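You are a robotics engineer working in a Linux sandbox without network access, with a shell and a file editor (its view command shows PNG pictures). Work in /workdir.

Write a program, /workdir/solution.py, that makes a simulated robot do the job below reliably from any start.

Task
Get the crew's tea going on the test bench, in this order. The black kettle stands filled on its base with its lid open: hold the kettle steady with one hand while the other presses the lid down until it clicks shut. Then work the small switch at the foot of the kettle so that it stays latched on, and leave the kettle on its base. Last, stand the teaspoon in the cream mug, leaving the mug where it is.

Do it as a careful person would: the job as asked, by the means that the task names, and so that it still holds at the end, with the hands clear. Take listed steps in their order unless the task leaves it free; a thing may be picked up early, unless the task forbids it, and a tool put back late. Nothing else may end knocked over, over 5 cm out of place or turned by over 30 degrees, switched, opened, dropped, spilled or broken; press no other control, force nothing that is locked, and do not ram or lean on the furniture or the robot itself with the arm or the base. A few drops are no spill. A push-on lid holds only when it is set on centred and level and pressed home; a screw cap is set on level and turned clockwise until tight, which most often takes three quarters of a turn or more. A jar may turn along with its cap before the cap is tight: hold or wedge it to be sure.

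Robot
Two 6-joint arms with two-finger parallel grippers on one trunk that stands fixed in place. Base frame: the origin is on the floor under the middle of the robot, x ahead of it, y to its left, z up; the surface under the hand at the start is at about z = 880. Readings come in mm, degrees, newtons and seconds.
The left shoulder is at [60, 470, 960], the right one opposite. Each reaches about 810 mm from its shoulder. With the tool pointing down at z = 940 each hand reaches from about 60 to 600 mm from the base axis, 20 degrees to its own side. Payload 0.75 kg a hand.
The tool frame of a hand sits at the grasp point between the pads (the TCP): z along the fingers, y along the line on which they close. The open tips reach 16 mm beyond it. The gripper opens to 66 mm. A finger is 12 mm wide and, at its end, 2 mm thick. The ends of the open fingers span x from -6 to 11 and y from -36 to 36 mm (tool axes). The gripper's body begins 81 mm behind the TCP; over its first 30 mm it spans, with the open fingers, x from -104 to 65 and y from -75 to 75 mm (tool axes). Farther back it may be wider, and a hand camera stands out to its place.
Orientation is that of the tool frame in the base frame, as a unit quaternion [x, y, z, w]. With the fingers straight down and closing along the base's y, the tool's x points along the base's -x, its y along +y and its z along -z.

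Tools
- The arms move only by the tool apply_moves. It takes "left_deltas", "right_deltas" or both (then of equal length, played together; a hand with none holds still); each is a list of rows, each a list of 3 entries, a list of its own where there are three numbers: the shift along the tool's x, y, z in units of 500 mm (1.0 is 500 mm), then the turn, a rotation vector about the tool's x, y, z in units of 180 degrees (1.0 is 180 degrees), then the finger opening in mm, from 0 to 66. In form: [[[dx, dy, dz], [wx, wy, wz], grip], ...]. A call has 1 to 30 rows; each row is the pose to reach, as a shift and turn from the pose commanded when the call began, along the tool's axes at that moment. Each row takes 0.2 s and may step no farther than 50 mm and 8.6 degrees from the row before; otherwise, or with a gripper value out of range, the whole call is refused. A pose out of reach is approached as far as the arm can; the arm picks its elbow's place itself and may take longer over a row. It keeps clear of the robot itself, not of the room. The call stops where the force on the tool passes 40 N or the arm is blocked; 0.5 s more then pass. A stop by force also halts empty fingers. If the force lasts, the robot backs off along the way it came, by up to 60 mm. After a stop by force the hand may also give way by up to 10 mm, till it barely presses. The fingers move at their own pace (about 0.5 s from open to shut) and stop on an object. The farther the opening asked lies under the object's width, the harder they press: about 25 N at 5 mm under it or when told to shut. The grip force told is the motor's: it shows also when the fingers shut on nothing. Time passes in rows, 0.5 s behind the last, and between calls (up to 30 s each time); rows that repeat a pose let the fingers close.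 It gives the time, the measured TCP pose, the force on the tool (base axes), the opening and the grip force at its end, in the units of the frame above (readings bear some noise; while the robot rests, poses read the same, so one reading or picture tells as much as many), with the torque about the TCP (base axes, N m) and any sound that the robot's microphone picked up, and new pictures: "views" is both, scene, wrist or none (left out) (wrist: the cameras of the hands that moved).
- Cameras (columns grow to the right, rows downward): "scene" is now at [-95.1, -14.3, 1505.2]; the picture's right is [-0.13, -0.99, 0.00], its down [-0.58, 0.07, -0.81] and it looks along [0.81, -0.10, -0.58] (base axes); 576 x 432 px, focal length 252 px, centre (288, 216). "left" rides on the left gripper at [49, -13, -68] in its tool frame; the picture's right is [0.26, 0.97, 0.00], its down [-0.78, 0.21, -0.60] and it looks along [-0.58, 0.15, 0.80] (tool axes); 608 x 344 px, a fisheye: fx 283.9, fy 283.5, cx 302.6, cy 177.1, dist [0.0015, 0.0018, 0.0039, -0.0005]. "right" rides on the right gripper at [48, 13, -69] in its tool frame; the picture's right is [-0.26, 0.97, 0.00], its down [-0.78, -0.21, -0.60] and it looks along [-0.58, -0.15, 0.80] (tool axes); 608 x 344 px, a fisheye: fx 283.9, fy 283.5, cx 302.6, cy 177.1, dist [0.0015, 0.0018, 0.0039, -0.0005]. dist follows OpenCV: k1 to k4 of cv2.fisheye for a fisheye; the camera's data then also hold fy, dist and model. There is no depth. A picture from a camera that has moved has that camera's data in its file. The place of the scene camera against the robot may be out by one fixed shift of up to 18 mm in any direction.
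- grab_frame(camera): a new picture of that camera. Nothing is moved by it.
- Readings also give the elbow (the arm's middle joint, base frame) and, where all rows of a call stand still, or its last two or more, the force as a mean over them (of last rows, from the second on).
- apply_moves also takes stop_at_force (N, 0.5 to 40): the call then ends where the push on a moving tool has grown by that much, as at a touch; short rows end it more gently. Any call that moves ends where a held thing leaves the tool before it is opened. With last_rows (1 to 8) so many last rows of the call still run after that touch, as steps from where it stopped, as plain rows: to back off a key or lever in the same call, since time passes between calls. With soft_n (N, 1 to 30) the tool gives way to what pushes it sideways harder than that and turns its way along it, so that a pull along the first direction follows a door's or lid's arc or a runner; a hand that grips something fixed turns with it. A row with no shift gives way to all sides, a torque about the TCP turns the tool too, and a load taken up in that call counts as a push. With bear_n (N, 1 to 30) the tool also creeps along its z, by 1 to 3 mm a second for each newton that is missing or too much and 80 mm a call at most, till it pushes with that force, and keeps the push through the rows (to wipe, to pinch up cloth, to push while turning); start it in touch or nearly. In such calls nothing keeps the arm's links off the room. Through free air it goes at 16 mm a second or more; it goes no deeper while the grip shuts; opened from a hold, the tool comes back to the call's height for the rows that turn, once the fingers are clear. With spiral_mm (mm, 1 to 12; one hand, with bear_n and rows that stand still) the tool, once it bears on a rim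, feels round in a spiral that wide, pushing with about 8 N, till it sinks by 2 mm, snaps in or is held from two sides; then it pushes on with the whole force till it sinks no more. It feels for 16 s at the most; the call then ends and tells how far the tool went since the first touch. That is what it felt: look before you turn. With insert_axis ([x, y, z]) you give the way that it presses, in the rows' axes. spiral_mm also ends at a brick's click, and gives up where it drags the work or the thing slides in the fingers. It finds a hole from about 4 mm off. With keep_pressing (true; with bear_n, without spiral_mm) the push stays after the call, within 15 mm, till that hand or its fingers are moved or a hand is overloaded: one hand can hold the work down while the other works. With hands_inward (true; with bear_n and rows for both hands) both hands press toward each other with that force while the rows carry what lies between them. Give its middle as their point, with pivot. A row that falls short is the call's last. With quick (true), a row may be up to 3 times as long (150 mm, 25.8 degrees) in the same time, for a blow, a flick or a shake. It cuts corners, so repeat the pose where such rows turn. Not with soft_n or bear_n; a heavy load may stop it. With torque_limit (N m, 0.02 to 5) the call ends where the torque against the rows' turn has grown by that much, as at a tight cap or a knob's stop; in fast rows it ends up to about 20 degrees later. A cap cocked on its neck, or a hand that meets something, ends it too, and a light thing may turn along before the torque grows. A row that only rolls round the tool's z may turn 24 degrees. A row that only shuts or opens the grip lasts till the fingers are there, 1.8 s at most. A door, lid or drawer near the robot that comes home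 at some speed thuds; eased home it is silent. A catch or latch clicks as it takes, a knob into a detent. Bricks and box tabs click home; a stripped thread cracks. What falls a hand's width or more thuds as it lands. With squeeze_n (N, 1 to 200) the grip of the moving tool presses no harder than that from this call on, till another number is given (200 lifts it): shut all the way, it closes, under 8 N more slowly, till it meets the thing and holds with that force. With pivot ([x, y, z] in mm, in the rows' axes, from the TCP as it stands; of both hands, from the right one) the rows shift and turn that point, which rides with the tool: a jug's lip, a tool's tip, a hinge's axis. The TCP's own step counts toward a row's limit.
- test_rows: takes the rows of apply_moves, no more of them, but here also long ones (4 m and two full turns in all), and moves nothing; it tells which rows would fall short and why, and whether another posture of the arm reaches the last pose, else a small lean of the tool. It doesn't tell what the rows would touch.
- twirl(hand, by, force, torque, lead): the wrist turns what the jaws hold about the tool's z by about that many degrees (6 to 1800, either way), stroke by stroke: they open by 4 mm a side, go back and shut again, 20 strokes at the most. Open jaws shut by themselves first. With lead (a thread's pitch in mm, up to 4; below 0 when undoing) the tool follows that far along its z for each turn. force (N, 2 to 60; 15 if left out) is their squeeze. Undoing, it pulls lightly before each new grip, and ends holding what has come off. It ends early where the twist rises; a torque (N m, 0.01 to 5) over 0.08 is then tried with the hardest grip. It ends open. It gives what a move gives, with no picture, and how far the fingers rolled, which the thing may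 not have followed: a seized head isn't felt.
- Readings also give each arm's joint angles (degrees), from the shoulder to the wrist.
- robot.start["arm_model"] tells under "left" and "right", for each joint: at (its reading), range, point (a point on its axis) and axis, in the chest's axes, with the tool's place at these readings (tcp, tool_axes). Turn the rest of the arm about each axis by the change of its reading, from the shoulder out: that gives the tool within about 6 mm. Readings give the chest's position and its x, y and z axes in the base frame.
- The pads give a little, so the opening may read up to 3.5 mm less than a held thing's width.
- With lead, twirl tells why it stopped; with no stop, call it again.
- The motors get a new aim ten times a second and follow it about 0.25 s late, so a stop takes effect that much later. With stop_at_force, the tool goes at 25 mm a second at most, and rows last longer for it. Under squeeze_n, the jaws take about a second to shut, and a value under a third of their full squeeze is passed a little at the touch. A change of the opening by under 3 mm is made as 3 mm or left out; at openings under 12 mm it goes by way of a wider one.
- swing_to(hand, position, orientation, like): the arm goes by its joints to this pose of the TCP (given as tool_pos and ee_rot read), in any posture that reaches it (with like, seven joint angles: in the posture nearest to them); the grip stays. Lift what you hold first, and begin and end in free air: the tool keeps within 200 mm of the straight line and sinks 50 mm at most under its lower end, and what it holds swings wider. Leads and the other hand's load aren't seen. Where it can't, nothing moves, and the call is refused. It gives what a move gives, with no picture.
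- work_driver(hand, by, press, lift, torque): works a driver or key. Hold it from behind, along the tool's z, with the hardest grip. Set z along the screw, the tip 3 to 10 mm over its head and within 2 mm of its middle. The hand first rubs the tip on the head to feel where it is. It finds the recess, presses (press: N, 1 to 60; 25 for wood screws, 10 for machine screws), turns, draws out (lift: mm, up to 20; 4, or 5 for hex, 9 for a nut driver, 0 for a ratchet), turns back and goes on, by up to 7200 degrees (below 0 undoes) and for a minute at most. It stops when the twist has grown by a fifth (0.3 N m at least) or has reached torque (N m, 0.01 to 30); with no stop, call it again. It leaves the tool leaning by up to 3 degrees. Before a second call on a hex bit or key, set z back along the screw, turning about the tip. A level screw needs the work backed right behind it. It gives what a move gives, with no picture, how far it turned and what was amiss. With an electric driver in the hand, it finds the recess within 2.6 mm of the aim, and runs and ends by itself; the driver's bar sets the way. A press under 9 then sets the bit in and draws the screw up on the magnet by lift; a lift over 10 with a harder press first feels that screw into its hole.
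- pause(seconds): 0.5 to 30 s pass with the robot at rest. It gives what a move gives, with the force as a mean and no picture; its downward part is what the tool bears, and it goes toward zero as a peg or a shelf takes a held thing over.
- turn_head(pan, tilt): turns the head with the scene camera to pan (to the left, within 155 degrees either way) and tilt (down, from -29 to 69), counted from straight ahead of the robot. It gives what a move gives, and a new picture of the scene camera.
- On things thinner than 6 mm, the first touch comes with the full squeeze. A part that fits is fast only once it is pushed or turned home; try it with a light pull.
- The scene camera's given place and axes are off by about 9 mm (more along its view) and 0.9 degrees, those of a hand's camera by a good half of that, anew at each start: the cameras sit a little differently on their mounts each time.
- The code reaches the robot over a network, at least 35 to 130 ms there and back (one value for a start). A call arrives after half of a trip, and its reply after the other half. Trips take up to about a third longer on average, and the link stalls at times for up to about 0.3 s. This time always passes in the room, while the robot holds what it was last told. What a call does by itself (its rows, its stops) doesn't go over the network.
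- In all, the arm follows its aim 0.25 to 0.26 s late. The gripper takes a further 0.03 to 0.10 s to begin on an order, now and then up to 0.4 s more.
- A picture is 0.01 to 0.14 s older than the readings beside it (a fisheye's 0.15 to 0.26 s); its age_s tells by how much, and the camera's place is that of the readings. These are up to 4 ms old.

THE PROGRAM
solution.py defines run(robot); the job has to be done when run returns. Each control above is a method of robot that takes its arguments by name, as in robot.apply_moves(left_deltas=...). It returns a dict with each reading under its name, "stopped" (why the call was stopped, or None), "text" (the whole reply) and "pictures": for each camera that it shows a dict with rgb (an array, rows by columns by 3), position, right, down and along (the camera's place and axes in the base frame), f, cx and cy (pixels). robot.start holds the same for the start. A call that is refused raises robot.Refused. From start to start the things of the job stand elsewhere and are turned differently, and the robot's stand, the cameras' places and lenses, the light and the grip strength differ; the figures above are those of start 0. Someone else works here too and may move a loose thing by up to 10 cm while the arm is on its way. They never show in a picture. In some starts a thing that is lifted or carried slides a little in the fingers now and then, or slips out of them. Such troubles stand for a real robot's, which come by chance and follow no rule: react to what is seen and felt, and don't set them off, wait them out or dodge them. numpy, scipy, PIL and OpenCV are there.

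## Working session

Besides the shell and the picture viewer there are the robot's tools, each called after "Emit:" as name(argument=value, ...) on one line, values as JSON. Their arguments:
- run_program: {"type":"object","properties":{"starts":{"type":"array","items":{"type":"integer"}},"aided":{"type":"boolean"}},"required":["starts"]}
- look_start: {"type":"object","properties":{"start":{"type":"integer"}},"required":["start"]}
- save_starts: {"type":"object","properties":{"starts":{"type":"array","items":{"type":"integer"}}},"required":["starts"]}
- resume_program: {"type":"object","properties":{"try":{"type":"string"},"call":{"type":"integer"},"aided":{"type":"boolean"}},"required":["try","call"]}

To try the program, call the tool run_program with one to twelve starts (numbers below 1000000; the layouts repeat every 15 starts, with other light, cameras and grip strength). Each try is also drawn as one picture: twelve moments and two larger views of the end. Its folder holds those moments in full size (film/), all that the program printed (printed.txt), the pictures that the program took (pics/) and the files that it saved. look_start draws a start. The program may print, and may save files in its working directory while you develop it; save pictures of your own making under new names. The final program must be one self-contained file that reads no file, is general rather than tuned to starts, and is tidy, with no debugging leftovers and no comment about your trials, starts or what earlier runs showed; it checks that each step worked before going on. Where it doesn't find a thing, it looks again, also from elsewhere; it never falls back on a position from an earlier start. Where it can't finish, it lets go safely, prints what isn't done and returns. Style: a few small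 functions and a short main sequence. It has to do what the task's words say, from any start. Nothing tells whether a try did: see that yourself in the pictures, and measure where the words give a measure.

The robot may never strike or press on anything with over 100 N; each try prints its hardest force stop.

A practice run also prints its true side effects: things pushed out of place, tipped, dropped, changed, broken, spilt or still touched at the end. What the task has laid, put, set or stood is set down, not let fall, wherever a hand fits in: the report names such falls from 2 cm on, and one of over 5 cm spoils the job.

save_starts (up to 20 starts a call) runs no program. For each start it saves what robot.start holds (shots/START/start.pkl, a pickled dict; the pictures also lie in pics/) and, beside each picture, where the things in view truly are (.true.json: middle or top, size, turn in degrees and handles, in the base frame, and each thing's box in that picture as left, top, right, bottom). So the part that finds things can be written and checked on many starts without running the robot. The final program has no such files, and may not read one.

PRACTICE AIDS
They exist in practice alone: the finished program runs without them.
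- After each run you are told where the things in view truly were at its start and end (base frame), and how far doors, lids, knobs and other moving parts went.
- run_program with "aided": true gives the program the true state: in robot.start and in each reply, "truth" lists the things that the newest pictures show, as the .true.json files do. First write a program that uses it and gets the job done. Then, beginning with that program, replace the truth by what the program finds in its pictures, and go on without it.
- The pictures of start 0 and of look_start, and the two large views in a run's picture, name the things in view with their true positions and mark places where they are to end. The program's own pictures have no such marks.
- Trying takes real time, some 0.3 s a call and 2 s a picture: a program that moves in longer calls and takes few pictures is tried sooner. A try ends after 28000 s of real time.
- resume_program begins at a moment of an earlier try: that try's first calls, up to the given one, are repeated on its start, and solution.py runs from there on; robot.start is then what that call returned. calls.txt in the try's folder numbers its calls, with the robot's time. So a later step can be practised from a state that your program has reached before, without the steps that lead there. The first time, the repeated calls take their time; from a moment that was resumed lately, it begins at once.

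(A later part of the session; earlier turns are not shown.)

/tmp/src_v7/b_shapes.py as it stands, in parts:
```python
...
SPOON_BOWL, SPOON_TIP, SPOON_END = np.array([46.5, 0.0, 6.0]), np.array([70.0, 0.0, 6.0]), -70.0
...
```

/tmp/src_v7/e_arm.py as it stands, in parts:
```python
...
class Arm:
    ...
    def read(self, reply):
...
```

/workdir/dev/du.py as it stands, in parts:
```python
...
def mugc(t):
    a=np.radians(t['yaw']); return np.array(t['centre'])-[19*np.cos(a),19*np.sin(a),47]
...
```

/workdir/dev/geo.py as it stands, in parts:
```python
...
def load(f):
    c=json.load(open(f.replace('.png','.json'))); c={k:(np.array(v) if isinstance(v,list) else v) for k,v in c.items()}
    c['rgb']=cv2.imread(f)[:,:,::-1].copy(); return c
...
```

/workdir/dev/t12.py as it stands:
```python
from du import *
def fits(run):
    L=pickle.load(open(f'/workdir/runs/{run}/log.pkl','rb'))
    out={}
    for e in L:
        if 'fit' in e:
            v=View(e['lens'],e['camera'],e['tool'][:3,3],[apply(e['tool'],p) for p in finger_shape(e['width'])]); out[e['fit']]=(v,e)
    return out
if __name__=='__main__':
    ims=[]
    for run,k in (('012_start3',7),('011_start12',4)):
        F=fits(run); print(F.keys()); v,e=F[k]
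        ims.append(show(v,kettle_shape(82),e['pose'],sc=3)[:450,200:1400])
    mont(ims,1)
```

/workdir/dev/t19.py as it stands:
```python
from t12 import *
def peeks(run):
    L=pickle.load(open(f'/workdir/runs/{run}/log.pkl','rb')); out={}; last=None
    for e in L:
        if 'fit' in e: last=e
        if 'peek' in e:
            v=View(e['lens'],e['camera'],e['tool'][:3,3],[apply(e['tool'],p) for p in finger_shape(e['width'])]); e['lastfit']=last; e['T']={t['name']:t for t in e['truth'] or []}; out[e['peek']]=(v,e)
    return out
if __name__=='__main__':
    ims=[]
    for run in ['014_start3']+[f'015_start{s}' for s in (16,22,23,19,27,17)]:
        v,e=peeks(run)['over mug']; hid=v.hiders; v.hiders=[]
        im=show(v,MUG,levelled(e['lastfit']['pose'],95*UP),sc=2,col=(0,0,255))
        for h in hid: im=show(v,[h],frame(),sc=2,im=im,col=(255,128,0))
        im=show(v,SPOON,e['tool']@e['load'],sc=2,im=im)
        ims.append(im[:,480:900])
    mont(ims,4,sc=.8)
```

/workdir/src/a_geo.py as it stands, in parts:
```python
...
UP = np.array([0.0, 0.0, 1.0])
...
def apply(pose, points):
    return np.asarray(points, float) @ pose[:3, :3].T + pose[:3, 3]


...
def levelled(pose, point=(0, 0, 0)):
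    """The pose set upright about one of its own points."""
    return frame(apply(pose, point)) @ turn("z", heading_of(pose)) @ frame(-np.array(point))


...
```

```bash
cd /workdir/dev; python3 rep.py 042_start149 042_start18 042_start16 042_start21; for r in 149 18; do awk '/^standing plans/{c++} c==1' ../runs/042_start$r/notes.txt | cut -c1-170; done; python3 - <<'EOF'
import cv2,glob,numpy as np
ims=[]
for s in (149,18,16,21):
    d=f'/workdir/runs/042_start{s}'
    N=[l.split() for l in open(d+'/notes.txt') if l.startswith('fit')]
    k=[int(l[1]) for l in N if l[2]=='l'][-2:]
    p=[l.split()[1] for l in open(d+'/notes.txt') if l.startswith('peek') and 'after switch' in l][0]
    ims.append(np.hstack([cv2.imread(f'{d}/fit{i:02d}.jpg') for i in k]+[cv2.imread(f'{d}/peek{int(p):03d}_left.jpg')]))
cv2.imwrite('/tmp/m.png',cv2.resize(np.vstack(ims),None,fx=.75,fy=.75,interpolation=cv2.INTER_AREA))
EOF
```

```text
042_start149 clicks 49.80 126.80 end 158.40 lamp 0.02 0.61 slant 10 load 0.64 11 below 257 0.36 shows 0.60 minfit 0.59 rough 0.65 spoon 0.68 over mug [ -9  -1 132] in mug [-3 -1  7] w 7.0 6.7
042_start18 clicks 49.20 121.50 end 152.60 lamp 0.05 0.66 slant 2 load 0.62 -3 below 442 0.75 shows 0.88 minfit 0.71 rough 0.72 spoon 0.71 over mug [ -1 -13 137] in mug [ 1 -7 15] w 6.5 6.1
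042_start16 clicks 53.10 129.80 end 161.80 lamp 0.03 0.64 slant 10 load 0.61 1 below 424 0.61 shows 0.62 minfit 0.77 rough 0.64 spoon 0.70 over mug [ -3   0 126] in mug [-6  1  6] w 7.2 6.7
042_start21 clicks 51.80 124.60 end 154.40 lamp 0.03 0.50 slant 10 load 0.70 0 below 416 0.89 shows 0.72 minfit 0.77 rough 0.56 spoon 0.74 over mug [  7  -1 154] in mug [-1  4 35] w 5.8 5.8
standing plans [(50, 75), (52, 90), (54, 105), (56, 120)]
fit 9 r [ 350.2 -300.4  869.8] [-0.7  0.9  0.2] moved at tcp [-24.4 -17.3  -8.1] 0.86
   mv l t 114.30 [ 212.6  113.  1059.2] err [-1.5  1.6 -0.8] 0.80 f [-1.2 15.4 -5.9] w 66.10 q [ 85.   7.  89. -37.  93.   3.]
fit 10 l [358.1 101.2 869.5] [-1.4  3.5  1.9] moved at tcp [-19.9 -11.2  -0.2] 0.92
   mv l t 117.50 [229.8  44.7 975.7] err [ 1.7  0.3 -0.4] 0.30 f [ 0.4 -0.9  6.6] w 66.10 q [ 82.  13.  96. -37.  64.  -0.]
fit 11 l [357.5 105.4 867.9] [-1.4  3.9  2.3] moved at tcp [ 0.5  3.3 -0.7] 0.86
lamp 0.02
   mv l t 121.40 [252.8  44.6 951.8] err [-0.3  1.8 -0.5] 0.30 f [-2.9  7.4  1.4] w 0.00 q [ 79.  15.  97. -38.  59.  -1.]
   mv l t 123.00 [253.2  40.9 941.5] err [ 0.1 -1.9  3.2] 0.50 f [-0.5 -3.   7.2] w 0.00 q [ 79.  17.  98. -38.  57.   1.]
   mv l t 124.40 [253.7  42.7 933.9] err [ 0.6 -0.1 -0.4] 0.20 f [ 0.  -1.3  4.5] w 0.00 q [ 79.  17.  99. -39.  56.   1.]
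   mv l t 125.60 [254.   43.2 931.3] err [0.9 0.4 1. ] 0.10 f [0.1 2.1 4.9] w 0.00 q [ 79.  17.  99. -39.  56.   2.]
  !! left 126.80 click None
   mv l t 126.80 [250.7  41.8 925.1] err [-2.4 -1.  -1.2] 0.30 f [ 1.  -1.9  6. ] w 0.00 q [ 79.  18.  99. -39.  56.   2.]
   mv l t 128.40 [229.8  49.1 972.8] err [ 1.2  1.4 -2.6] 0.40 f [ 1.1  1.2 -9.9] w 0.00 q [ 82.  13.  97. -37.  63.  -1.]
peek 97 after switch w 65.80 ettle:[372  67 994]/-91.0/0 e lid:-0.0 witch:14.0 spoon:[ 308 -365 1080]/-110.0/73 mug:[ 364 -278  927]/69.0/0
lamp 0.61
   mv l t 131.90 [ 174.8   59.9 1056. ] err [ 1.5  1.  -1.6] 0.40 f [ 0.7 -0.2 -9.5] w 65.80 q [ 89.   6.  90. -35.  79.  -2.]
   mv l t 133.50 [ 171.8   59.5 1152.6] err [-3.  -0.4  2.6] 0.40 f [ -0.4  18.1 -13. ] w 65.80 q [ 90.   7.  70. -34.  94. -13.]
standing plans [(33, 75), (38, 90), (41, 60), (48, 45)]
fit 9 r [ 538.7 -318.6  873.8] [-0.5 -0.   0.1] moved at tcp [-7.5 -3.1 -5.5] 0.91
   mv l t 108.00 [ 349.7   53.2 1055.2] err [ 1.4 -0.5 -4.8] 0.50 f [-6.5 18.3 -5.6] w 65.90 q [ 69.  26.  62. -37.  89. -15.]
fit 10 l [522.3  50.1 878.2] [-1.3  0.1  1. ] moved at tcp [-0.8 -2.8 -1.6] 0.92
   mv l t 111.30 [385.5  -3.5 976.6] err [ 0.2  1.6 -0.1] 0.30 f [-0.7 -2.5  5.9] w 65.90 q [ 66.  30.  71. -36.  61. -20.]
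fit 11 l [522.2  50.9 876.1] [-1.2  0.3  0.5] moved at tcp [-0.1  2.  -1.7] 0.92
lamp 0.05
   mv l t 115.30 [412.2 -11.4 955.4] err [-0.  -2.8  1.9] 0.40 f [-10.   15.2  -0.5] w 0.00 q [ 63.  34.  68. -35.  58. -22.]
   mv l t 117.30 [411.9  -6.7 939.3] err [-0.3  1.9 -0.2] 0.30 f [ 1.8 -2.8  6. ] w 0.00 q [ 63.  34.  71. -36.  55. -20.]
   mv l t 118.60 [413.8  -9.5 937. ] err [ 1.6 -0.9  1.5] 0.20 f [-8.7 17.6 -1.3] w 0.00 q [ 63.  35.  69. -36.  56. -20.]
   mv l t 120.10 [412.8  -7.7 931.2] err [ 0.6  0.9 -0.3] 0.30 f [ 3.8 -6.6  5.3] w 0.00 q [ 63.  35.  70. -37.  55. -20.]
  !! left 121.50 click None
   mv l t 121.50 [411.3  -8.5 925.7] err [-0.9  0.1 -1.8] 0.30 f [-2.3  3.6  4.1] w 0.00 q [ 63.  36.  71. -37.  54. -19.]
   mv l t 123.20 [385.4  -3.4 967.6] err [ 0.3 -0.3 -7.4] 0.30 f [ 10.4 -19.3  -1.6] w 0.00 q [ 66.  30.  72. -36.  59. -20.]
peek 80 after switch w 65.90 ettle:[522  19 994]/-90.0/0 e lid:-0.0 witch:14.0 spoon:[ 477 -406 1083]/-104.0/57 mug:[ 547 -329  927]/-82.0/0
lamp 0.66
   mv l t 126.60 [ 324.3    7.6 1049.8] err [-0.3 -1.1  2.7] 0.20 f [ 1.1 -0.2 -8.5] w 65.90 q [ 72.  21.  71. -34.  71. -21.]
   mv l t 128.30 [ 323.1    9.6 1157.2] err [-1.2  2.   7.2] 0.90 f [ -5.5  19.7 -13.5] w 65.90 q [ 72.  24.  46. -33.  89. -33.]
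```

View /tmp/m.png

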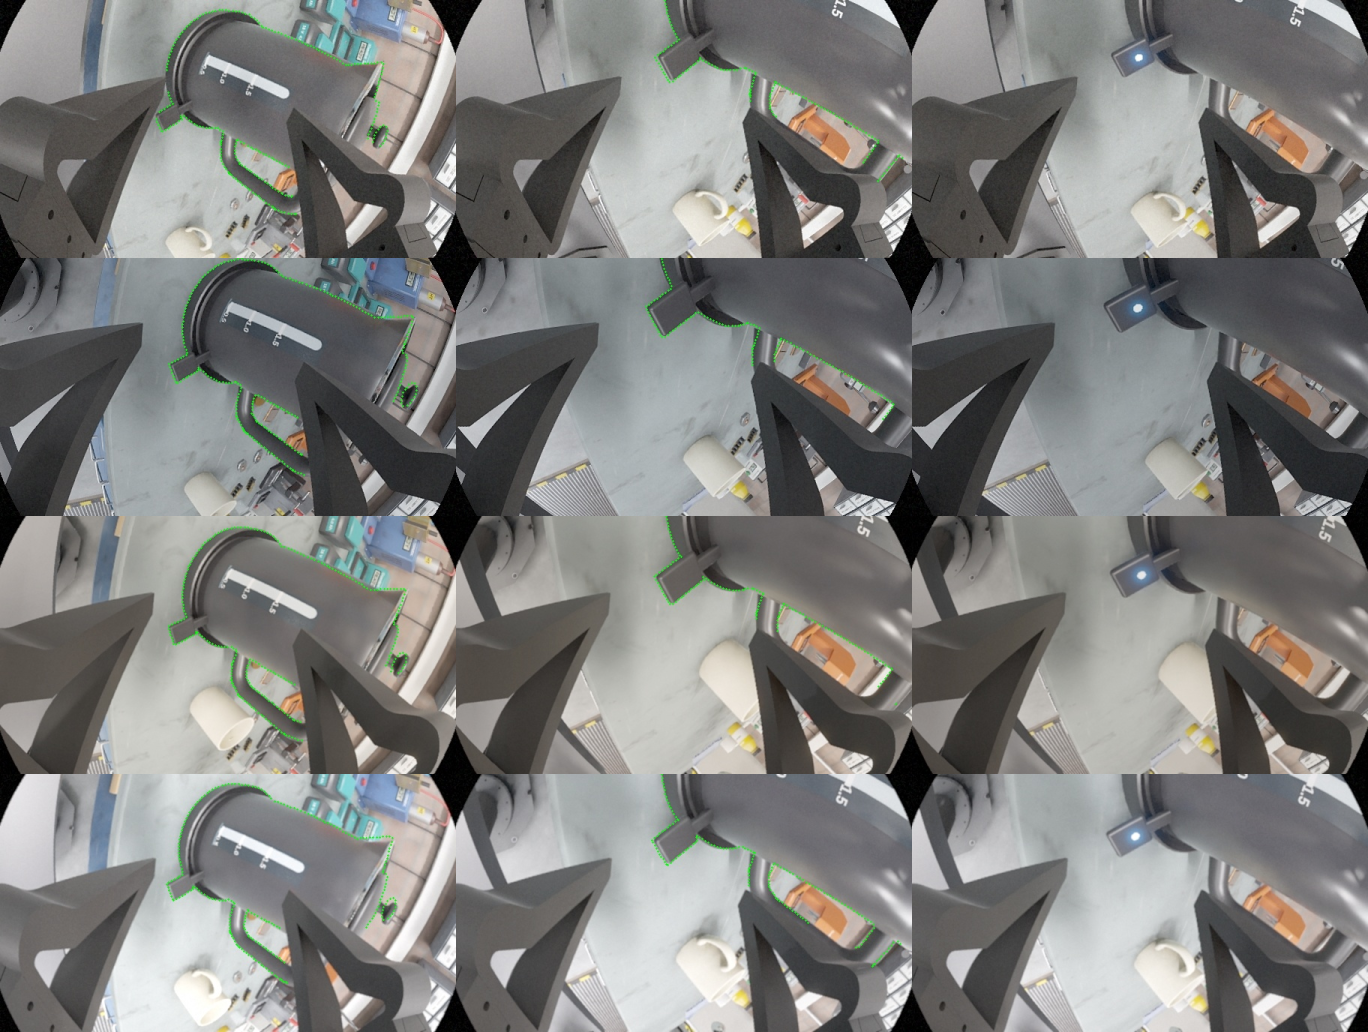

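```bash
cd /workdir/dev; grep -n "^fit\|  end\|^load\|^pinch\|rough" ../runs/042_start149/notes.txt | cut -c1-120; echo; grep "^fit\|  end\|^load\|^pinch\|rough\|^peek" ../runs/042_start21/notes.txt | tail -24 | sed 's/ettle:.*spoon:/spoon:/' | cut -c1-150; python3 - <<'EOF'
import cv2,glob,numpy as np
d='/workdir/runs/042_start21'
ims=[cv2.imread(f'{d}/fit{i:02d}.jpg') for i in (6,7,8)]
for tag in ('touched','pinched','lifted','sighted','over mug','in mug'):
    p=[l.split()[1] for l in open(d+'/notes.txt') if l.startswith('peek') and tag in l][0]
    ims.append(cv2.imread(f'{d}/peek{int(p):03d}_right.jpg'))
cv2.imwrite('/tmp/m.png',cv2.resize(np.vstack([np.hstack(ims[i:i+3]) for i in (0,3,6)]),None,fx=.8,fy=.8,interpolation=cv2.INTER_AREA))
EOF
```

```text
6:fit 1 r [367.2  94.7 860. ] [-2.  -2.3  2.6] moved at tcp [-24.1  -9.5 -12. ] 0.96
8:fit 2 r [365.3  97.3 863.9] [-2.1 -2.7  3.1] moved at tcp [-1.9  3.   4.2] 0.98
12:fit 3 l [352.8  92.1 864.3] [-2.5  2.7  1.1] moved at tcp [7.5 6.6 3.4] 0.84
15:fit 4 l [359.2  90.1 864.7] [-2.7  2.1  0.6] moved at tcp [ 2.9 -0.1 -0.3] 0.73
17:fit 5 l [358.4  88.2 866.2] [-3.1  2.5 -0.7] moved at tcp [-0.4  1.   2.2] 0.87
64:pinch 10 0
65:  rough 0.65 [ 397.3 -167.8  880. ]
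66:fit 6 r [ 393.2 -135.8  879.9] [-0.   0.5 94.8] moved at tcp [-1.   1.1  0.2] 0.77
67:  end 1
69:fit 7 r [ 389.  -133.   880.2] [-0.   0.  95.4] moved at tcp [-3.7  1.8  0.2] 0.73
70:  end 1
73:fit 8 r [ 386.8 -134.   880. ] [ 1.4 -0.1 95. ] moved at tcp [-1.9 -2.4 -0.5] 0.59
74:  end 1
85:fit 9 r [ 350.2 -300.4  869.8] [-0.7  0.9  0.2] moved at tcp [-24.4 -17.3  -8.1] 0.86
87:fit 10 l [358.1 101.2 869.5] [-1.4  3.5  1.9] moved at tcp [-19.9 -11.2  -0.2] 0.92
89:fit 11 l [357.5 105.4 867.9] [-1.4  3.9  2.3] moved at tcp [ 0.5  3.3 -0.7] 0.86
103:fit 12 r [ 350.3 -299.5  869.1] [-0.6  0.8  0.1] moved at tcp [-24.7 -16.7  -9.1] 0.87
105:fit 13 r [ 348.  -300.3  870.8] [-0.5 -0.2  0.2] moved at tcp [-4.2 -0.1  2.1] 0.91
107:load 0.64 11
117:fit 14 r [ 350.3 -299.5  872.3] [-0.7 -1.1  0.2] moved at tcp [-1.3  2.6  1.9] 0.97

  rough 0.56 [254.9 -28.  880. ]
fit 6 r [255.9   0.3 880.1] [ 0.2  0.5 86. ] moved at tcp [-0.8 -3.7  0.1] 0.86
  end -1
fit 7 r [261.1  -4.  880.8] [ 2.8 -0.3 85.4] moved at tcp [ 6.9 -5.9 -0.1] 0.84
  end 1
peek 71 low w 38.10 spoon:[273 -15 887]/89.0/0 mug:[ 413 -130  927]/90.0/0
fit 8 r [265.3  -4.9 881.2] [ 3.8 -1.  84.5] moved at tcp [ 4.7 -3.4  0. ] 0.83
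  end 1
peek 78 touched w 24.10 spoon:[273 -15 887]/89.0/0 mug:[ 413 -130  927]/90.0/0
peek 79 pinched w 6.10 spoon:[272 -15 887]/88.0/1 mug:[ 413 -130  927]/90.0/0
peek 81 lifted w 5.80 spoon:[ 274  -15 1024]/86.0/0 mug:[ 413 -130  927]/90.0/0
fit 9 r [ 426.3 -140.1  908.4] [ 2.8 -0.4 -0.1] moved at tcp [ 6.9 -6.9 21.6] 0.95
fit 10 l [422.7 157.5 875.1] [-1.9  0.7  0.7] moved at tcp [-1.5  0.9 -2.8] 0.88
fit 11 l [422.3 159.1 875. ] [-0.9  0.8  1.3] moved at tcp [ 0.5 -1.7 -0.7] 0.87
peek 96 after switch w 66.00 spoon:[ 400 -272 1047]/-73.0/49 mug:[ 413 -130  927]/90.0/0
fit 12 r [ 425.9 -139.8  908.5] [ 3.  -0.4 -0.1] moved at tcp [ 6.3 -7.3 21.3] 0.95
fit 13 r [ 423.2 -141.1  910.8] [ 0.8 -0.1 -0.1] moved at tcp [-2.4  0.8  0.5] 0.96
peek 104 sighted w 5.80 spoon:[ 408 -270 1078]/-73.0/48 mug:[ 413 -130  927]/90.0/0
load 0.70 0
peek 107 over mug w 5.80 spoon:[ 412 -127 1100]/-71.0/70 mug:[ 413 -130  927]/90.0/0
peek 110 in mug w 5.80 spoon:[ 404 -124  981]/-69.0/71 mug:[ 413 -130  927]/90.0/0
peek 111 released w 29.90 spoon:[ 404 -124  953]/-67.0/73 mug:[ 413 -130  927]/90.0/0
peek 113 end w 66.00 spoon:[ 404 -124  953]/-67.0/73 mug:[ 413 -130  927]/90.0/0
fit 14 r [ 427.1 -142.2  904.9] [ 5.8  0.4 -0.1] moved at tcp [  5.3 -16.  -13.4] 0.95
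```

View /tmp/m.png

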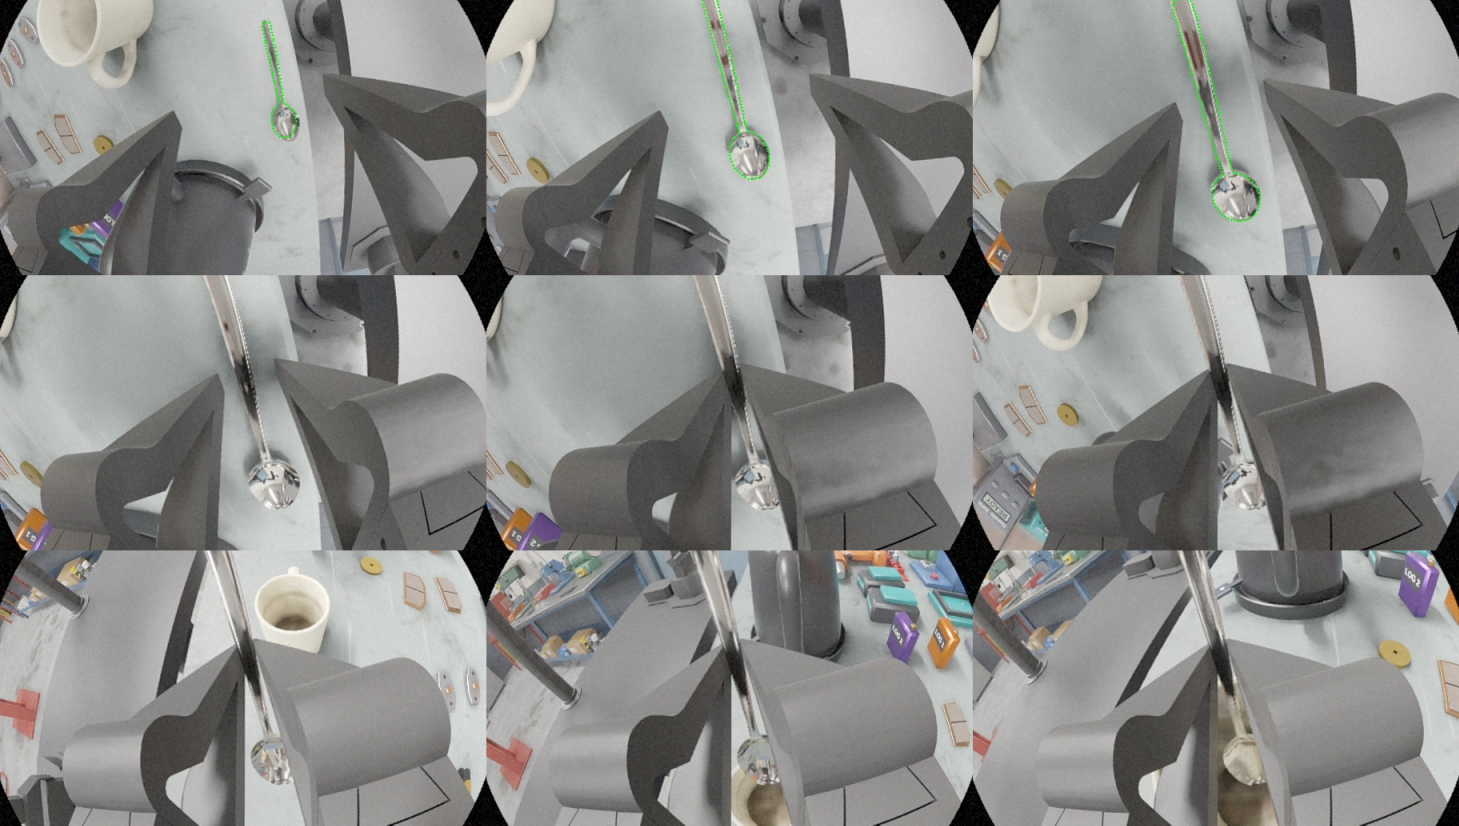

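```bash
cd /workdir/dev; for d in ../runs/03[2345]_start* ../runs/042_start*; do python3 - $d <<'EOF'
import sys
d=sys.argv[1]; N=open(d+'/notes.txt').read().split('\n')
i=[k for k,l in enumerate(N) if l.startswith('standing')][-1]
z=[(l.split('[')[1].split(']')[0].split()[2], l.split()[-1]) for l in N[i:] if l.startswith('fit')]
print(d[8:],int(d.split('start')[1])%15,*[a+'/'+b for a,b in z])
EOF
done | sort -k2 -n; python3 - <<'EOF'
import cv2,glob,numpy as np
d='/workdir/runs/042_start21'
ims=[cv2.resize(cv2.imread(f'{d}/fit{i:02d}.jpg')[:200,250:500],None,fx=2,fy=2,interpolation=cv2.INTER_CUBIC) for i in (9,13,14)]
cv2.imwrite('/tmp/m.png',np.hstack(ims))
EOF
```

```text
033_start120 0 887.8/0.94 888.3/0.96 891.5/0.94
033_start121 1 881.5/0.89 880.4/0.93 885.3/0.87
042_start16 1 880./1.00 881./0.96 884.5/0.86
033_start122 2 889.9/0.94 889.7/0.95 888.5/0.93
034_start17 2 889.7/0.93 891./0.95 888.9/0.91
033_start123 3 874.8/1.00 871.7/0.90 870.3/0.89
035_start18 3 874.1/0.90 872.8/0.92 870.9/0.90
042_start18 3 873.7/0.93 872.8/0.90 871./0.89
033_start124 4 875.2/1.00 875.2/1.00 871.7/0.93
033_start125 5 894.8/0.93 895.4/0.93 890.7/0.95
033_start126 6 911.9/1.00 914.6/0.96 906.3/0.96
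034_start21 6 908.6/0.95 910.8/0.96 903.9/0.95
042_start21 6 908.5/0.95 910.8/0.96 904.9/0.95
032_start127 7 898.9/0.90 900.6/0.89 898.7/0.88
032_start113 8 895.4/1.00 899.3/0.92 891.2/0.89
033_start128 8 893.4/1.00 896.5/0.96 891.9/0.89
032_start114 9 884.4/0.98 884.2/0.97 882.3/0.91
032_start115 10 884.9/0.91 885.5/0.96 881.2/0.92
035_start25 10 886.9/0.97 886.8/0.95 880.2/0.93
032_start116 11 879.5/0.91 879.1/0.90 874.4/0.93
033_start131 11 876.8/0.93 875.4/0.97 872.1/0.94
034_start26 11 876.5/0.98 876.3/0.96 872.8/0.94
032_start117 12 893.5/1.00 896.4/0.91 890./0.89
032_start118 13 883./1.00 885.4/1.00 884.9/0.90
032_start119 14 869.6/0.92 867.9/0.98 870.4/0.96
033_start134 14 872.8/0.94 872.6/0.95 871.8/0.95
034_start29 14 867.3/0.93 867.8/0.95 870.4/0.98
042_start149 14 869.1/0.87 870.8/0.91 872.3/0.97
```

View /tmp/m.png

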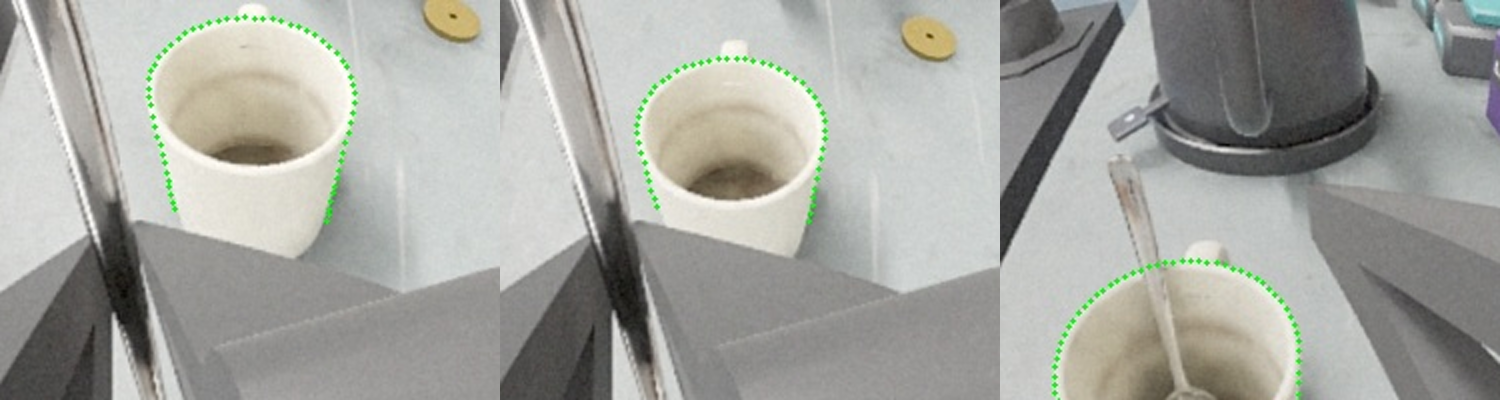

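```bash
cd /workdir/dev; ls ../shots/6/pics; python3 - <<'EOF'
import json,glob
for s in range(15):
    J=json.load(open(glob.glob(f'/workdir/shots/{s}/pics/*scene*.true.json')[0]))
    L=J if isinstance(J,list) else J.get('things',J)
    T={t['name']:t for t in L}
    print(s,*[(k,T[k].get('size')) for k in ('mug','teaspoon','kettle')])
print(T['mug'])
EOF
grep -n "def mugc" -A8 *.py | head -20; grep "camera" ../runs/042_start*/notes.txt ../runs/033_start126/notes.txt; awk '/^load/{c++} c==1' ../runs/042_start21/notes.txt | grep mv | cut -c1-150
```

```text
000_left.json
000_left.png
000_left.true.json
000_right.json
000_right.png
000_right.true.json
000_scene.json
000_scene.png
000_scene.true.json
0 ('mug', [116.0, 78.0, 95.0]) ('teaspoon', [140.0, 29.0, 14.0]) ('kettle', [219.0, 156.0, 196.0])
1 ('mug', [116.0, 78.0, 95.0]) ('teaspoon', [140.0, 29.0, 14.0]) ('kettle', [219.0, 156.0, 196.0])
2 ('mug', [116.0, 78.0, 95.0]) ('teaspoon', [140.0, 29.0, 14.0]) ('kettle', [219.0, 156.0, 196.0])
3 ('mug', [116.0, 78.0, 95.0]) ('teaspoon', [140.0, 29.0, 14.0]) ('kettle', [219.0, 156.0, 196.0])
4 ('mug', [116.0, 78.0, 95.0]) ('teaspoon', [140.0, 29.0, 14.0]) ('kettle', [219.0, 156.0, 196.0])
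5 ('mug', [116.0, 78.0, 95.0]) ('teaspoon', [140.0, 29.0, 14.0]) ('kettle', [219.0, 156.0, 196.0])
6 ('mug', [116.0, 78.0, 95.0]) ('teaspoon', [140.0, 29.0, 14.0]) ('kettle', [219.0, 156.0, 196.0])
7 ('mug', [116.0, 78.0, 95.0]) ('teaspoon', [140.0, 29.0, 14.0]) ('kettle', [219.0, 156.0, 196.0])
8 ('mug', [116.0, 78.0, 95.0]) ('teaspoon', [140.0, 29.0, 14.0]) ('kettle', [219.0, 156.0, 196.0])
9 ('mug', [116.0, 78.0, 95.0]) ('teaspoon', [140.0, 29.0, 14.0]) ('kettle', [219.0, 156.0, 196.0])
10 ('mug', [116.0, 78.0, 95.0]) ('teaspoon', [140.0, 29.0, 14.0]) ('kettle', [219.0, 156.0, 196.0])
11 ('mug', [116.0, 78.0, 95.0]) ('teaspoon', [140.0, 29.0, 14.0]) ('kettle', [219.0, 156.0, 196.0])
12 ('mug', [116.0, 78.0, 95.0]) ('teaspoon', [140.0, 29.0, 14.0]) ('kettle', [219.0, 156.0, 196.0])
13 ('mug', [116.0, 78.0, 95.0]) ('teaspoon', [140.0, 29.0, 14.0]) ('kettle', [219.0, 156.0, 196.0])
14 ('mug', [116.0, 78.0, 95.0]) ('teaspoon', [140.0, 29.0, 14.0]) ('kettle', [219.0, 156.0, 196.0])
{'name': 'mug', 'centre': [365.0, -278.0, 927.0], 'size': [116.0, 78.0, 95.0], 'yaw': 69.0, 'tilt': 0, 'foot_top_z': [880.0, 975.0], 'handles': [[384.0, -228.0, 935.0]], 'box': [328, 229, 367, 266]}
du.py:12:def mugc(t):
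du.py-13-    a=np.radians(t['yaw']); return np.array(t['centre'])-[19*np.cos(a),19*np.sin(a),47]
du.py-14-def show(view,shape,pose,sc=1,g=.65,col=(0,255,0),im=None):
du.py-15-    if im is None: im=cv2.resize(((view.lens['rgb'][:,:,::-1]/255.)**g*255).astype('uint8'),None,fx=sc,fy=sc,interpolation=cv2.INTER_CUBIC)
du.py-16-    u,v=view.pixels(outline(view,shape,pose,step=.015/sc)[0]-view.eye)
du.py-17-    for a,b in zip(u,v):
du.py-18-        if np.isfinite(a): cv2.circle(im,(int((a+.5)*sc),int((b+.5)*sc)),1 if sc>=1 else 0,col,-1)
du.py-19-    return im
du.py-20-def note(*a,**k): pass
../runs/042_start149/notes.txt:left camera [-0.1  2.2 -9.2]
../runs/042_start149/notes.txt:right camera [-7.   5.1  7.4]
../runs/042_start16/notes.txt:left camera [ 0.7 -1.4  5.6]
../runs/042_start16/notes.txt:right camera [-0.6  6.3  8. ]
../runs/042_start18/notes.txt:left camera [ 2.5  1.3 13.6]
../runs/042_start18/notes.txt:right camera [-2.  -2.6 13. ]
../runs/042_start21/notes.txt:left camera [ 3.3 -2.8 -5.2]
../runs/042_start21/notes.txt:right camera [-3.3  3.6  0.9]
../runs/033_start126/notes.txt:left camera [ 0.4 -4.7  1.1] 0.98
../runs/033_start126/notes.txt:right camera [ 0.7  0.7 -8.2] 0.99
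   mv r t 143.60 [ 422.3 -140.6 1135.6] err [ 0.5 -2.6 -0.7] 0.20 f [-15.   -7.8  -2.7] w 5.80 q [19. 16. 84. 79. 84. 81.]
   mv r t 147.70 [ 421.3 -136.  1012.9] err [-0.5  2.   1.6] 0.30 f [ 2.2 -1.   5.3] w 5.80 q [19. 25. 96. 82. 80. 60.]
   mv r t 151.40 [ 441.3 -205.7 1073.4] err [ 1.3  0.9 -3.3] 0.40 f [ 0.9  2.1 -7.9] w 29.90 q [10. 20. 91. 77. 90. 69.]
   mv r t 154.40 [ 460.7 -281.5 1094.7] err [-0.9  0.9  4.2] 0.60 f [-14.8   1.7  -2.5] w 66.00 q [ -0.  21.  85.  74. 101.  71.]
```

```bash
cd /workdir/dev; cat > t64.py <<'EOF'
from t19 import *
import glob
rows=[]
for d in sorted(glob.glob('/workdir/runs/0[2-9]*_start*')):
    run=d.split('/')[-1]
    if int(run[:3])<24 and not int(run[:3])>=20: continue
    try:
        P=peeks(run); e=P['over mug'][1]; t=e['T']['teaspoon']
    except Exception as x: continue
    a,ti=np.radians([t['yaw'],t['tilt']])
    tip=np.array(t['centre'])+70*np.array([np.cos(a)*np.cos(ti),np.sin(a)*np.cos(ti),-np.sin(ti)])
    read=apply(e['tool']@e['load'],SPOON_TIP)
    m=levelled(e['lastfit']['pose'],95*UP)[2,3]-880
    rows.append((m,read[2]-tip[2]))
    print(run,int(run.split('start')[1])%15,'mug z %.0f'%m,'tip read-true %.0f'%(read[2]-tip[2]),'true tip',(tip-mugc(e['T']['mug'])).round(),'tilt',t['tilt'],'w',e['width'],'fit tilt',np.degrees(Rot.from_matrix(e['lastfit']['pose'][:3,:3]).as_rotvec()).round(1))
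R=np.array(rows); print(len(R),np.polyfit(R[:,0],R[:,1],1),R.mean(0),R.std(0),np.std(R[:,1]-R[:,0]))
EOF
python3 t64.py
```

```text
021_start36 6 mug z 23 tip read-true 13 true tip [-13.  14. 139.] tilt 73 w 6.5 fit tilt [2.  2.2 0. ]
021_start40 10 mug z 2 tip read-true -6 true tip [  4.  -7. 142.] tilt 82 w 6.5 fit tilt [-1.  -1.6  0.1]
021_start45 0 mug z 12 tip read-true 39 true tip [ -4.   7. 104.] tilt 84 w 8.4 fit tilt [ 3.2  0.2 -0.1]
021_start58 13 mug z 3 tip read-true -7 true tip [  4.  15. 141.] tilt 85 w 5.9 fit tilt [1.7 1.5 0.3]
022_start36 6 mug z 31 tip read-true 12 true tip [  5.   3. 148.] tilt 72 w 6.2 fit tilt [ 1.7  0.2 -0.5]
022_start45 0 mug z 10 tip read-true 7 true tip [ -4.   6. 133.] tilt 80 w 6.7 fit tilt [ 2.7  0.6 -0.4]
022_start55 10 mug z 1 tip read-true -3 true tip [  3. -11. 134.] tilt 78 w 6.8 fit tilt [-0.4 -2.1  0.3]
022_start58 13 mug z 6 tip read-true 2 true tip [  3.  -0. 136.] tilt 79 w 6.5 fit tilt [0.1 3.1 0.4]
042_start149 14 mug z -9 tip read-true -1 true tip [ -9.  -1. 132.] tilt 83 w 6.7 fit tilt [-0.5 -0.2  0.2]
042_start16 1 mug z 1 tip read-true 7 true tip [ -3.   0. 126.] tilt 84 w 7.0 fit tilt [-0.1 -0.1  0.3]
042_start18 3 mug z -7 tip read-true -13 true tip [ -1. -13. 137.] tilt 82 w 6.5 fit tilt [-0.   0.   0.2]
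042_start21 6 mug z 31 tip read-true 8 true tip [  7.  -1. 154.] tilt 70 w 5.8 fit tilt [ 0.8 -0.1 -0.1]
12 [0.5 0.5] [8.5 5. ] [12.8 12.9] 12.638206281496794
```

```bash
cd /workdir/dev; for s in 105 109 110; do echo == $s; grep -B3 -A3 "left the tool" ../runs/023_start$s/notes.txt | cut -c1-150 | head -8; python3 - $s <<'EOF'
import pickle,sys
L=pickle.load(open(f'/workdir/runs/023_start{sys.argv[1]}/log.pkl','rb'))
L=[e for e in L if 'clock' in e]
for i,e in enumerate(L):
    if e.get('stopped') or (i>45 and e['right_grip_width']<12 and L[i-1]['right_grip_width']>20):
        print('   ',e['clock'],e['right_tool_pos'],e['right_grip_width'],e['right_gripper_force'],e.get('stopped'),e.get('heard'))
EOF
done
```

```text
== 105
   mv r t 106.10 [ 378.6 -146.1  894.6] err [-0.7  1.2  2.5] 0.50 f [0.4 3.6 9.3] w 24.50 q [ 58.  22.  97. -35.  61. 100.]
   mv r t 107.30 [ 378.9 -145.8  894.6] err [-0.4  1.5  6.5] 0.60 f [-7.5 -5.7 15. ] w 25.20 q [ 58.  22.  97. -35.  61. 100.]
   mv r t 108.30 [ 378.7 -146.1  894.6] err [-0.6  1.2 -3.5] 0.40 f [-3.2 -0.7  9.1] w 24.70 q [ 58.  22.  97. -35.  61. 100.]
  !! right 111.50 None stopped in row 7 (right hand): the held thing left the tool; the commanded pose is now the measured one
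AGAIN the right hand was stopped: stopped in row 7 (right hand): the held thing left the tool; the commanded pose is now the measured one
   mv r t 114.10 [ 318.7 -123.3  997.5] err [ 0.6 -1.2 -4.5] 0.50 f [ 1.7  0.3 -8.6] w 38.00 q [ 67.  14.  89. -30.  80.  96.]
 10 0 100 37
 10 0 -100 37
    109.2 [379.7, -146.9, 894.6] 7.2 21.7 None None
    111.5 [379.3, -146.7, 959.3] 0.0 17.3 stopped in row 7 (right hand): the held thing left the tool; the commanded pose is now the measured one None
    128.0 [380.4, -143.7, 895.2] 7.0 22.5 None None
== 109
   mv r t 107.80 [ 304.5 -190.8  896.1] err [0.4 0.2 2.1] 0.20 f [ 3.9  6.  16.7] w 22.90 q [ 49.  10. 110.  -0.  60. 120.]
   mv r t 109.00 [ 304.5 -190.8  895.9] err [0.4 0.2 5.9] 0.90 f [ 2.5  1.4 23.9] w 22.70 q [ 49.   9. 111.  -0.  59. 120.]
   mv r t 110.00 [ 304.  -191.1  896. ] err [-0.1 -0.1  0. ] 1.30 f [ 4.9  6.  15.5] w 23.30 q [ 49.   9. 111.   0.  59. 119.]
  !! right 113.60 None stopped in row 7 (right hand): the held thing left the tool; the commanded pose is now the measured one
AGAIN the right hand was stopped: stopped in row 7 (right hand): the held thing left the tool; the commanded pose is now the measured one
   mv r t 116.00 [ 309.  -191.8 1013.4] err [-0.5 -1.5 -2.6] 0.20 f [-1.6  0.6 -9.2] w 38.00 q [ 48.   3.  95.   0.  82. 119.]
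 10 0 100 168
 10 14 100 382
    111.1 [304.9, -190.6, 895.8] 6.3 27.0 None None
    113.6 [304.1, -191.4, 966.1] 0.0 19.8 stopped in row 7 (right hand): the held thing left the tool; the commanded pose is now the measured one None
    130.9 [310.3, -180.1, 896.0] 6.5 26.8 None None
== 110
   mv r t 108.90 [ 254.7 -222.8  899.8] err [0.4 0.4 0.6] 0.50 f [-0.2  1.3  9. ] w 23.80 q [ 46.  -2. 125.  12.  54. -79.]
   mv r t 110.10 [ 255.  -222.4  899.6] err [0.7 0.8 4.4] 0.50 f [ 2.8  1.2 20.1] w 22.90 q [ 46.  -2. 125.  12.  53. -78.]
   mv r t 111.00 [ 254.7 -222.4  899.6] err [0.4 0.8 2.4] 0.60 f [ 3.   2.9 13.8] w 23.20 q [ 46.  -2. 125.  11.  54. -78.]
  !! right 114.30 None stopped in row 7 (right hand): the held thing left the tool; the commanded pose is now the measured one
AGAIN the right hand was stopped: stopped in row 7 (right hand): the held thing left the tool; the commanded pose is now the measured one
   mv r t 116.50 [ 261.  -240.3 1014.3] err [-0.2  0.7 -1.1] 0.30 f [-0.8  1.7 -8.8] w 38.00 q [ 42. -11. 112.  10.  77. -78.]
 10 0 100 2
 10 0 -100 2
    112.0 [255.3, -222.5, 899.1] 6.7 32.7 None None
    114.3 [255.3, -223.0, 974.0] 0.0 23.5 stopped in row 7 (right hand): the held thing left the tool; the commanded pose is now the measured one None
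    129.5 [256.1, -234.8, 899.4] 6.4 32.4 None None
```

```bash
cd /workdir; cat > solution.py <<'EOF'
import numpy as np, cv2
from scipy.spatial.transform import Rotation as Rot
def run(robot):
    r = robot.start
    def tell(r, i):
        p = robot.grab_frame(camera="right")
        t = [t for t in p["truth"] if t["name"] == "teaspoon"]
        cv2.imwrite(f"lift{i}.jpg", ((p["pictures"]["right"]["rgb"][:, :, ::-1] / 255.) ** .65 * 255).astype("uint8"))
        print(r["right_tool_pos"], r["right_grip_width"], r["right_gripper_force"], r.get("stopped"), [(x["centre"], x["yaw"], x["tilt"]) for x in t])
    tell(r, 0)
    for i in range(1, 8):
        up = Rot.from_quat(r["right_ee_rot"]).inv().apply([0, 0, 12]) / 500
        r = robot.apply_moves(right_deltas=[[list(up), [0, 0, 0], 0]])
        tell(r, i)
EOF
```

```text
(no output)
```

Emit:
resume_program(try="037_start149", call=66, aided=true)

```text
start 149: the program ran to its end; ended at 131 s after 15 calls; force stops 0; side effects: spoon is still touched; picture: runs/043_start149/film.png
truly, at the start (base frame, mm): kettle middle [370.0, 69.0, 994.0], turned -90.0 degrees; kettle lid middle [371.0, 47.0, 1152.0], turned to 81.7 degrees (shut 0.0, open 82.0); kettle switch middle [273.0, 45.0, 918.0], turned to 0.0 degrees (shut 0.0, open 14.0); teaspoon middle [386.0, -124.0, 887.0], turned 92.0 degrees; mug middle [365.0, -278.0, 927.0], turned 69.0 degrees; heat gun trigger middle [528.0, 444.0, 907.0], slid to -0.0 (shut 0.0, open 4.0); heat gun middle [549.0, 414.0, 908.0], turned -90.0 degrees; lid middle [610.0, -630.0, 1023.0], turned -90.0 degrees; chain link middle [564.0, -431.0, 890.0], turned to 0.0 degrees (shut -50.0, open 50.0); chain link middle [567.0, -415.0, 890.0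], turned to -0.0 degrees (shut -50.0, open 50.0); chain offcut middle [572.0, -392.0, 890.0], turned -101.0 degrees; chain link middle [576.0, -369.0, 890.0], turned to -0.0 degrees (shut -50.0, open 50.0); piston middle [510.0, 700.0, 902.0], turned -90.0 degrees; brake fluid bottle middle [610.0, -630.0, 954.0], turned -90.0 degrees; tool battery pack middle [580.0, 290.0, 911.0], turned -86.0 degrees; fairing fastener middle [540.0, -264.0, 886.0], turned -62.0 degrees
truly, at the end (base frame, mm): kettle middle [372.0, 69.0, 994.0], turned -91.0 degrees; kettle lid middle [373.0, 97.0, 1095.0], turned to -0.0 degrees (shut 0.0, open 82.0); kettle switch middle [275.0, 48.0, 909.0], turned to 14.0 degrees (shut 0.0, open 14.0); teaspoon middle [381.0, -127.0, 939.0], turned 93.0 degrees; mug middle [365.0, -278.0, 927.0], turned 69.0 degrees; ride height shim middle [495.0, -40.0, 883.0], turned -90.0 degrees; fairing fastener middle [540.0, -264.0, 886.0], turned -62.0 degrees; used brake pad middle [571.0, -80.0, 883.0], turned -102.0 degrees; kettle base middle [370.0, 100.0, 891.0], turned -90.0 degrees; brake pad middle [651.0, -70.0, 884.0], turned -85.0 degrees; data logger middle [560.0, 70.0, 919.0], turned -82.0 degrees; chain link middle [576.0, -369.0, 890.0], turned to -0.0 degrees (shut -50.0, open 50.0); fairing fastener middle [660.0, -240.0, 886.0], turned -90.0 degrees; chain offcut middle [572.0, -392.0, 890.0], turned -101.0 degrees; chain link middle [564.0, -431.0, 890.0], turned to 0.0 degrees (shut -50.0, open 50.0); chain link middle [635.0, -369.0, 890.0], turned to 0.0 degrees (shut -50.0, open 50.0)
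truly, parts that move: kettle lid turns from 0 (shut) to 82 (open) degrees: 81.7 at the start, -0 to 82 on the way, -0 at the end; kettle switch turns from 0 (shut) to 14 (open) degrees: 0 at the start, 0 to 14 on the way, 14 at the end; heat gun trigger slides from 0 (shut) to 4 (open) mm: -0 at the start, -0 to -0 on the way, -0 at the end; chain link turns from -50 (shut) to 50 (open) degrees: 0 at the start, 0 to 0 on the way, 0 at the end; chain link turns from -50 (shut) to 50 (open) degrees: -0 at the start, -0 to -0 on the way, -0 at the end; chain link turns from -50 (shut) to 50 (open) degrees: -0 at the start, -0 to -0 on the way, -0 at the end; chain link turns from -50 (shut) to 50 (open) degrees: -0 at the start, -0 to -0 on the way, -0 at the end; chain link turns from -50 (shut) to 50 (open) degrees: 0 at the start, 0 to 0 on the way, 0 at the end
[389.6, -157.0, 895.0] 7.0 30.4 None [([389.0, -124.0, 887.0], 91.0, 1)]
[385.8, -159.1, 895.2] 7.0 30.0 None [([384.0, -126.0, 887.0], 91.0, 3)]
[384.5, -160.3, 899.5] 7.0 29.9 None [([383.0, -127.0, 891.0], 91.0, 3)]
[384.4, -159.9, 910.7] 8.4 0.1 None [([382.0, -127.0, 896.0], 92.0, 12)]
[384.9, -159.5, 923.1] 8.1 0.0 None [([382.0, -127.0, 904.0], 92.0, 19)]
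[384.5, -159.7, 935.0] 7.0 30.4 None [([382.0, -127.0, 915.0], 92.0, 19)]
[385.1, -159.1, 945.8] 7.0 30.2 None [([382.0, -127.0, 926.0], 93.0, 19)]
[384.3, -159.8, 957.8] 7.0 29.6 None [([381.0, -127.0, 939.0], 93.0, 19)]
```

```bash
cd /workdir; cp /tmp/final_v7.py solution.py; cd dev; grep -H "^load\|^FLAT" ../runs/0[2-4]*_start*/notes.txt | sed 's/..\/runs\///; s/\/notes.txt:load//; s/_start/_/' | paste - - - - - -; cat r1.py | head -40; cat ../runs/043_start149/calls.txt | tail -3
```

```text
021_36 0.71 -1	021_40 0.82 0	021_45 0.55 20	021_58 0.07 -13	021_58 0.10 -14	021_58 0.04 -1
021_58 0.04 0	021_58 0.04 0	022_36 0.74 1	022_45 0.36 6	022_45 0.41 6	022_55 0.44 1
022_58 0.13 -15	023_105 0.64 2	023_106 0.68 -2	023_107 0.57 -5	023_108 0.29 23	023_109 0.78 -5
023_111 0.50 12	023_112 0.38 -15	024_62 0.68 -3	024_71 0.68 -3	024_72 0.70 6	025_63 0.72 -5
025_75 0.71 -3	025_87 0.66 -1	032_113 0.68 -2	032_114 0.49 20	032_115 0.45 -4	032_116 0.65 -2
032_117 0.67 0	032_118 0.74 -5	032_119 0.53 2	032_127 0.34 27	033_120 0.40 7	033_121 0.44 28
033_122 0.28 19	033_123 0.64 -4	033_124 0.69 -2	033_125 0.67 -1	033_126 0.78 -5	033_128 0.81 -2
033_131 0.59 -6	033_134 0.68 -1	034_17 0.75 -1	034_21 0.71 -4	034_26 0.61 -3	034_29 0.72 0
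035_18 0.65 -2	035_25 0.67 -4	042_149 0.64 11	042_16 0.61 1	042_18 0.62 -3	042_21 0.70 0
from kin import *
np.set_printoptions(precision=0,suppress=True,linewidth=200)
print(aim(0,0))
for kx,ky in((370,150),(370,50),(420,50),(470,100),(520,50)):
    print('kettle',kx,ky)
    for off in ((-30,-75,1195),(-50,-75,1165),(0,-65,1200)):
      for pitch in (0,15,30,45):
        o=[]
        for yaw in (15,0,-15,-30,-45):
            R=aim(yaw,pitch); w=np.array([kx+off[0],ky+off[1],off[2]])-216*R[:,2]
            o.append(np.linalg.norm(w-[60,470,960]))
        print('  left tip',off,pitch,np.array(o))
    for pitch in (0,15,30):
        o=[]
        for yaw in (15,0,-15,-30,-45):
            R=aim(yaw,pitch); w=np.array([kx,ky-128,1020])-200*R[:,2]
            o.append(np.linalg.norm(w-[60,470,960]))
        print('  left handle',pitch,np.array(o))
79 130.0 s grab_frame
80 130.9 s apply_moves
81 130.9 s grab_frame
```

Emit:
save_starts(starts=[149])

```text
shots/149: start.pkl, pics/000_scene.true.json, pics/000_right.true.json, pics/000_left.true.json
```

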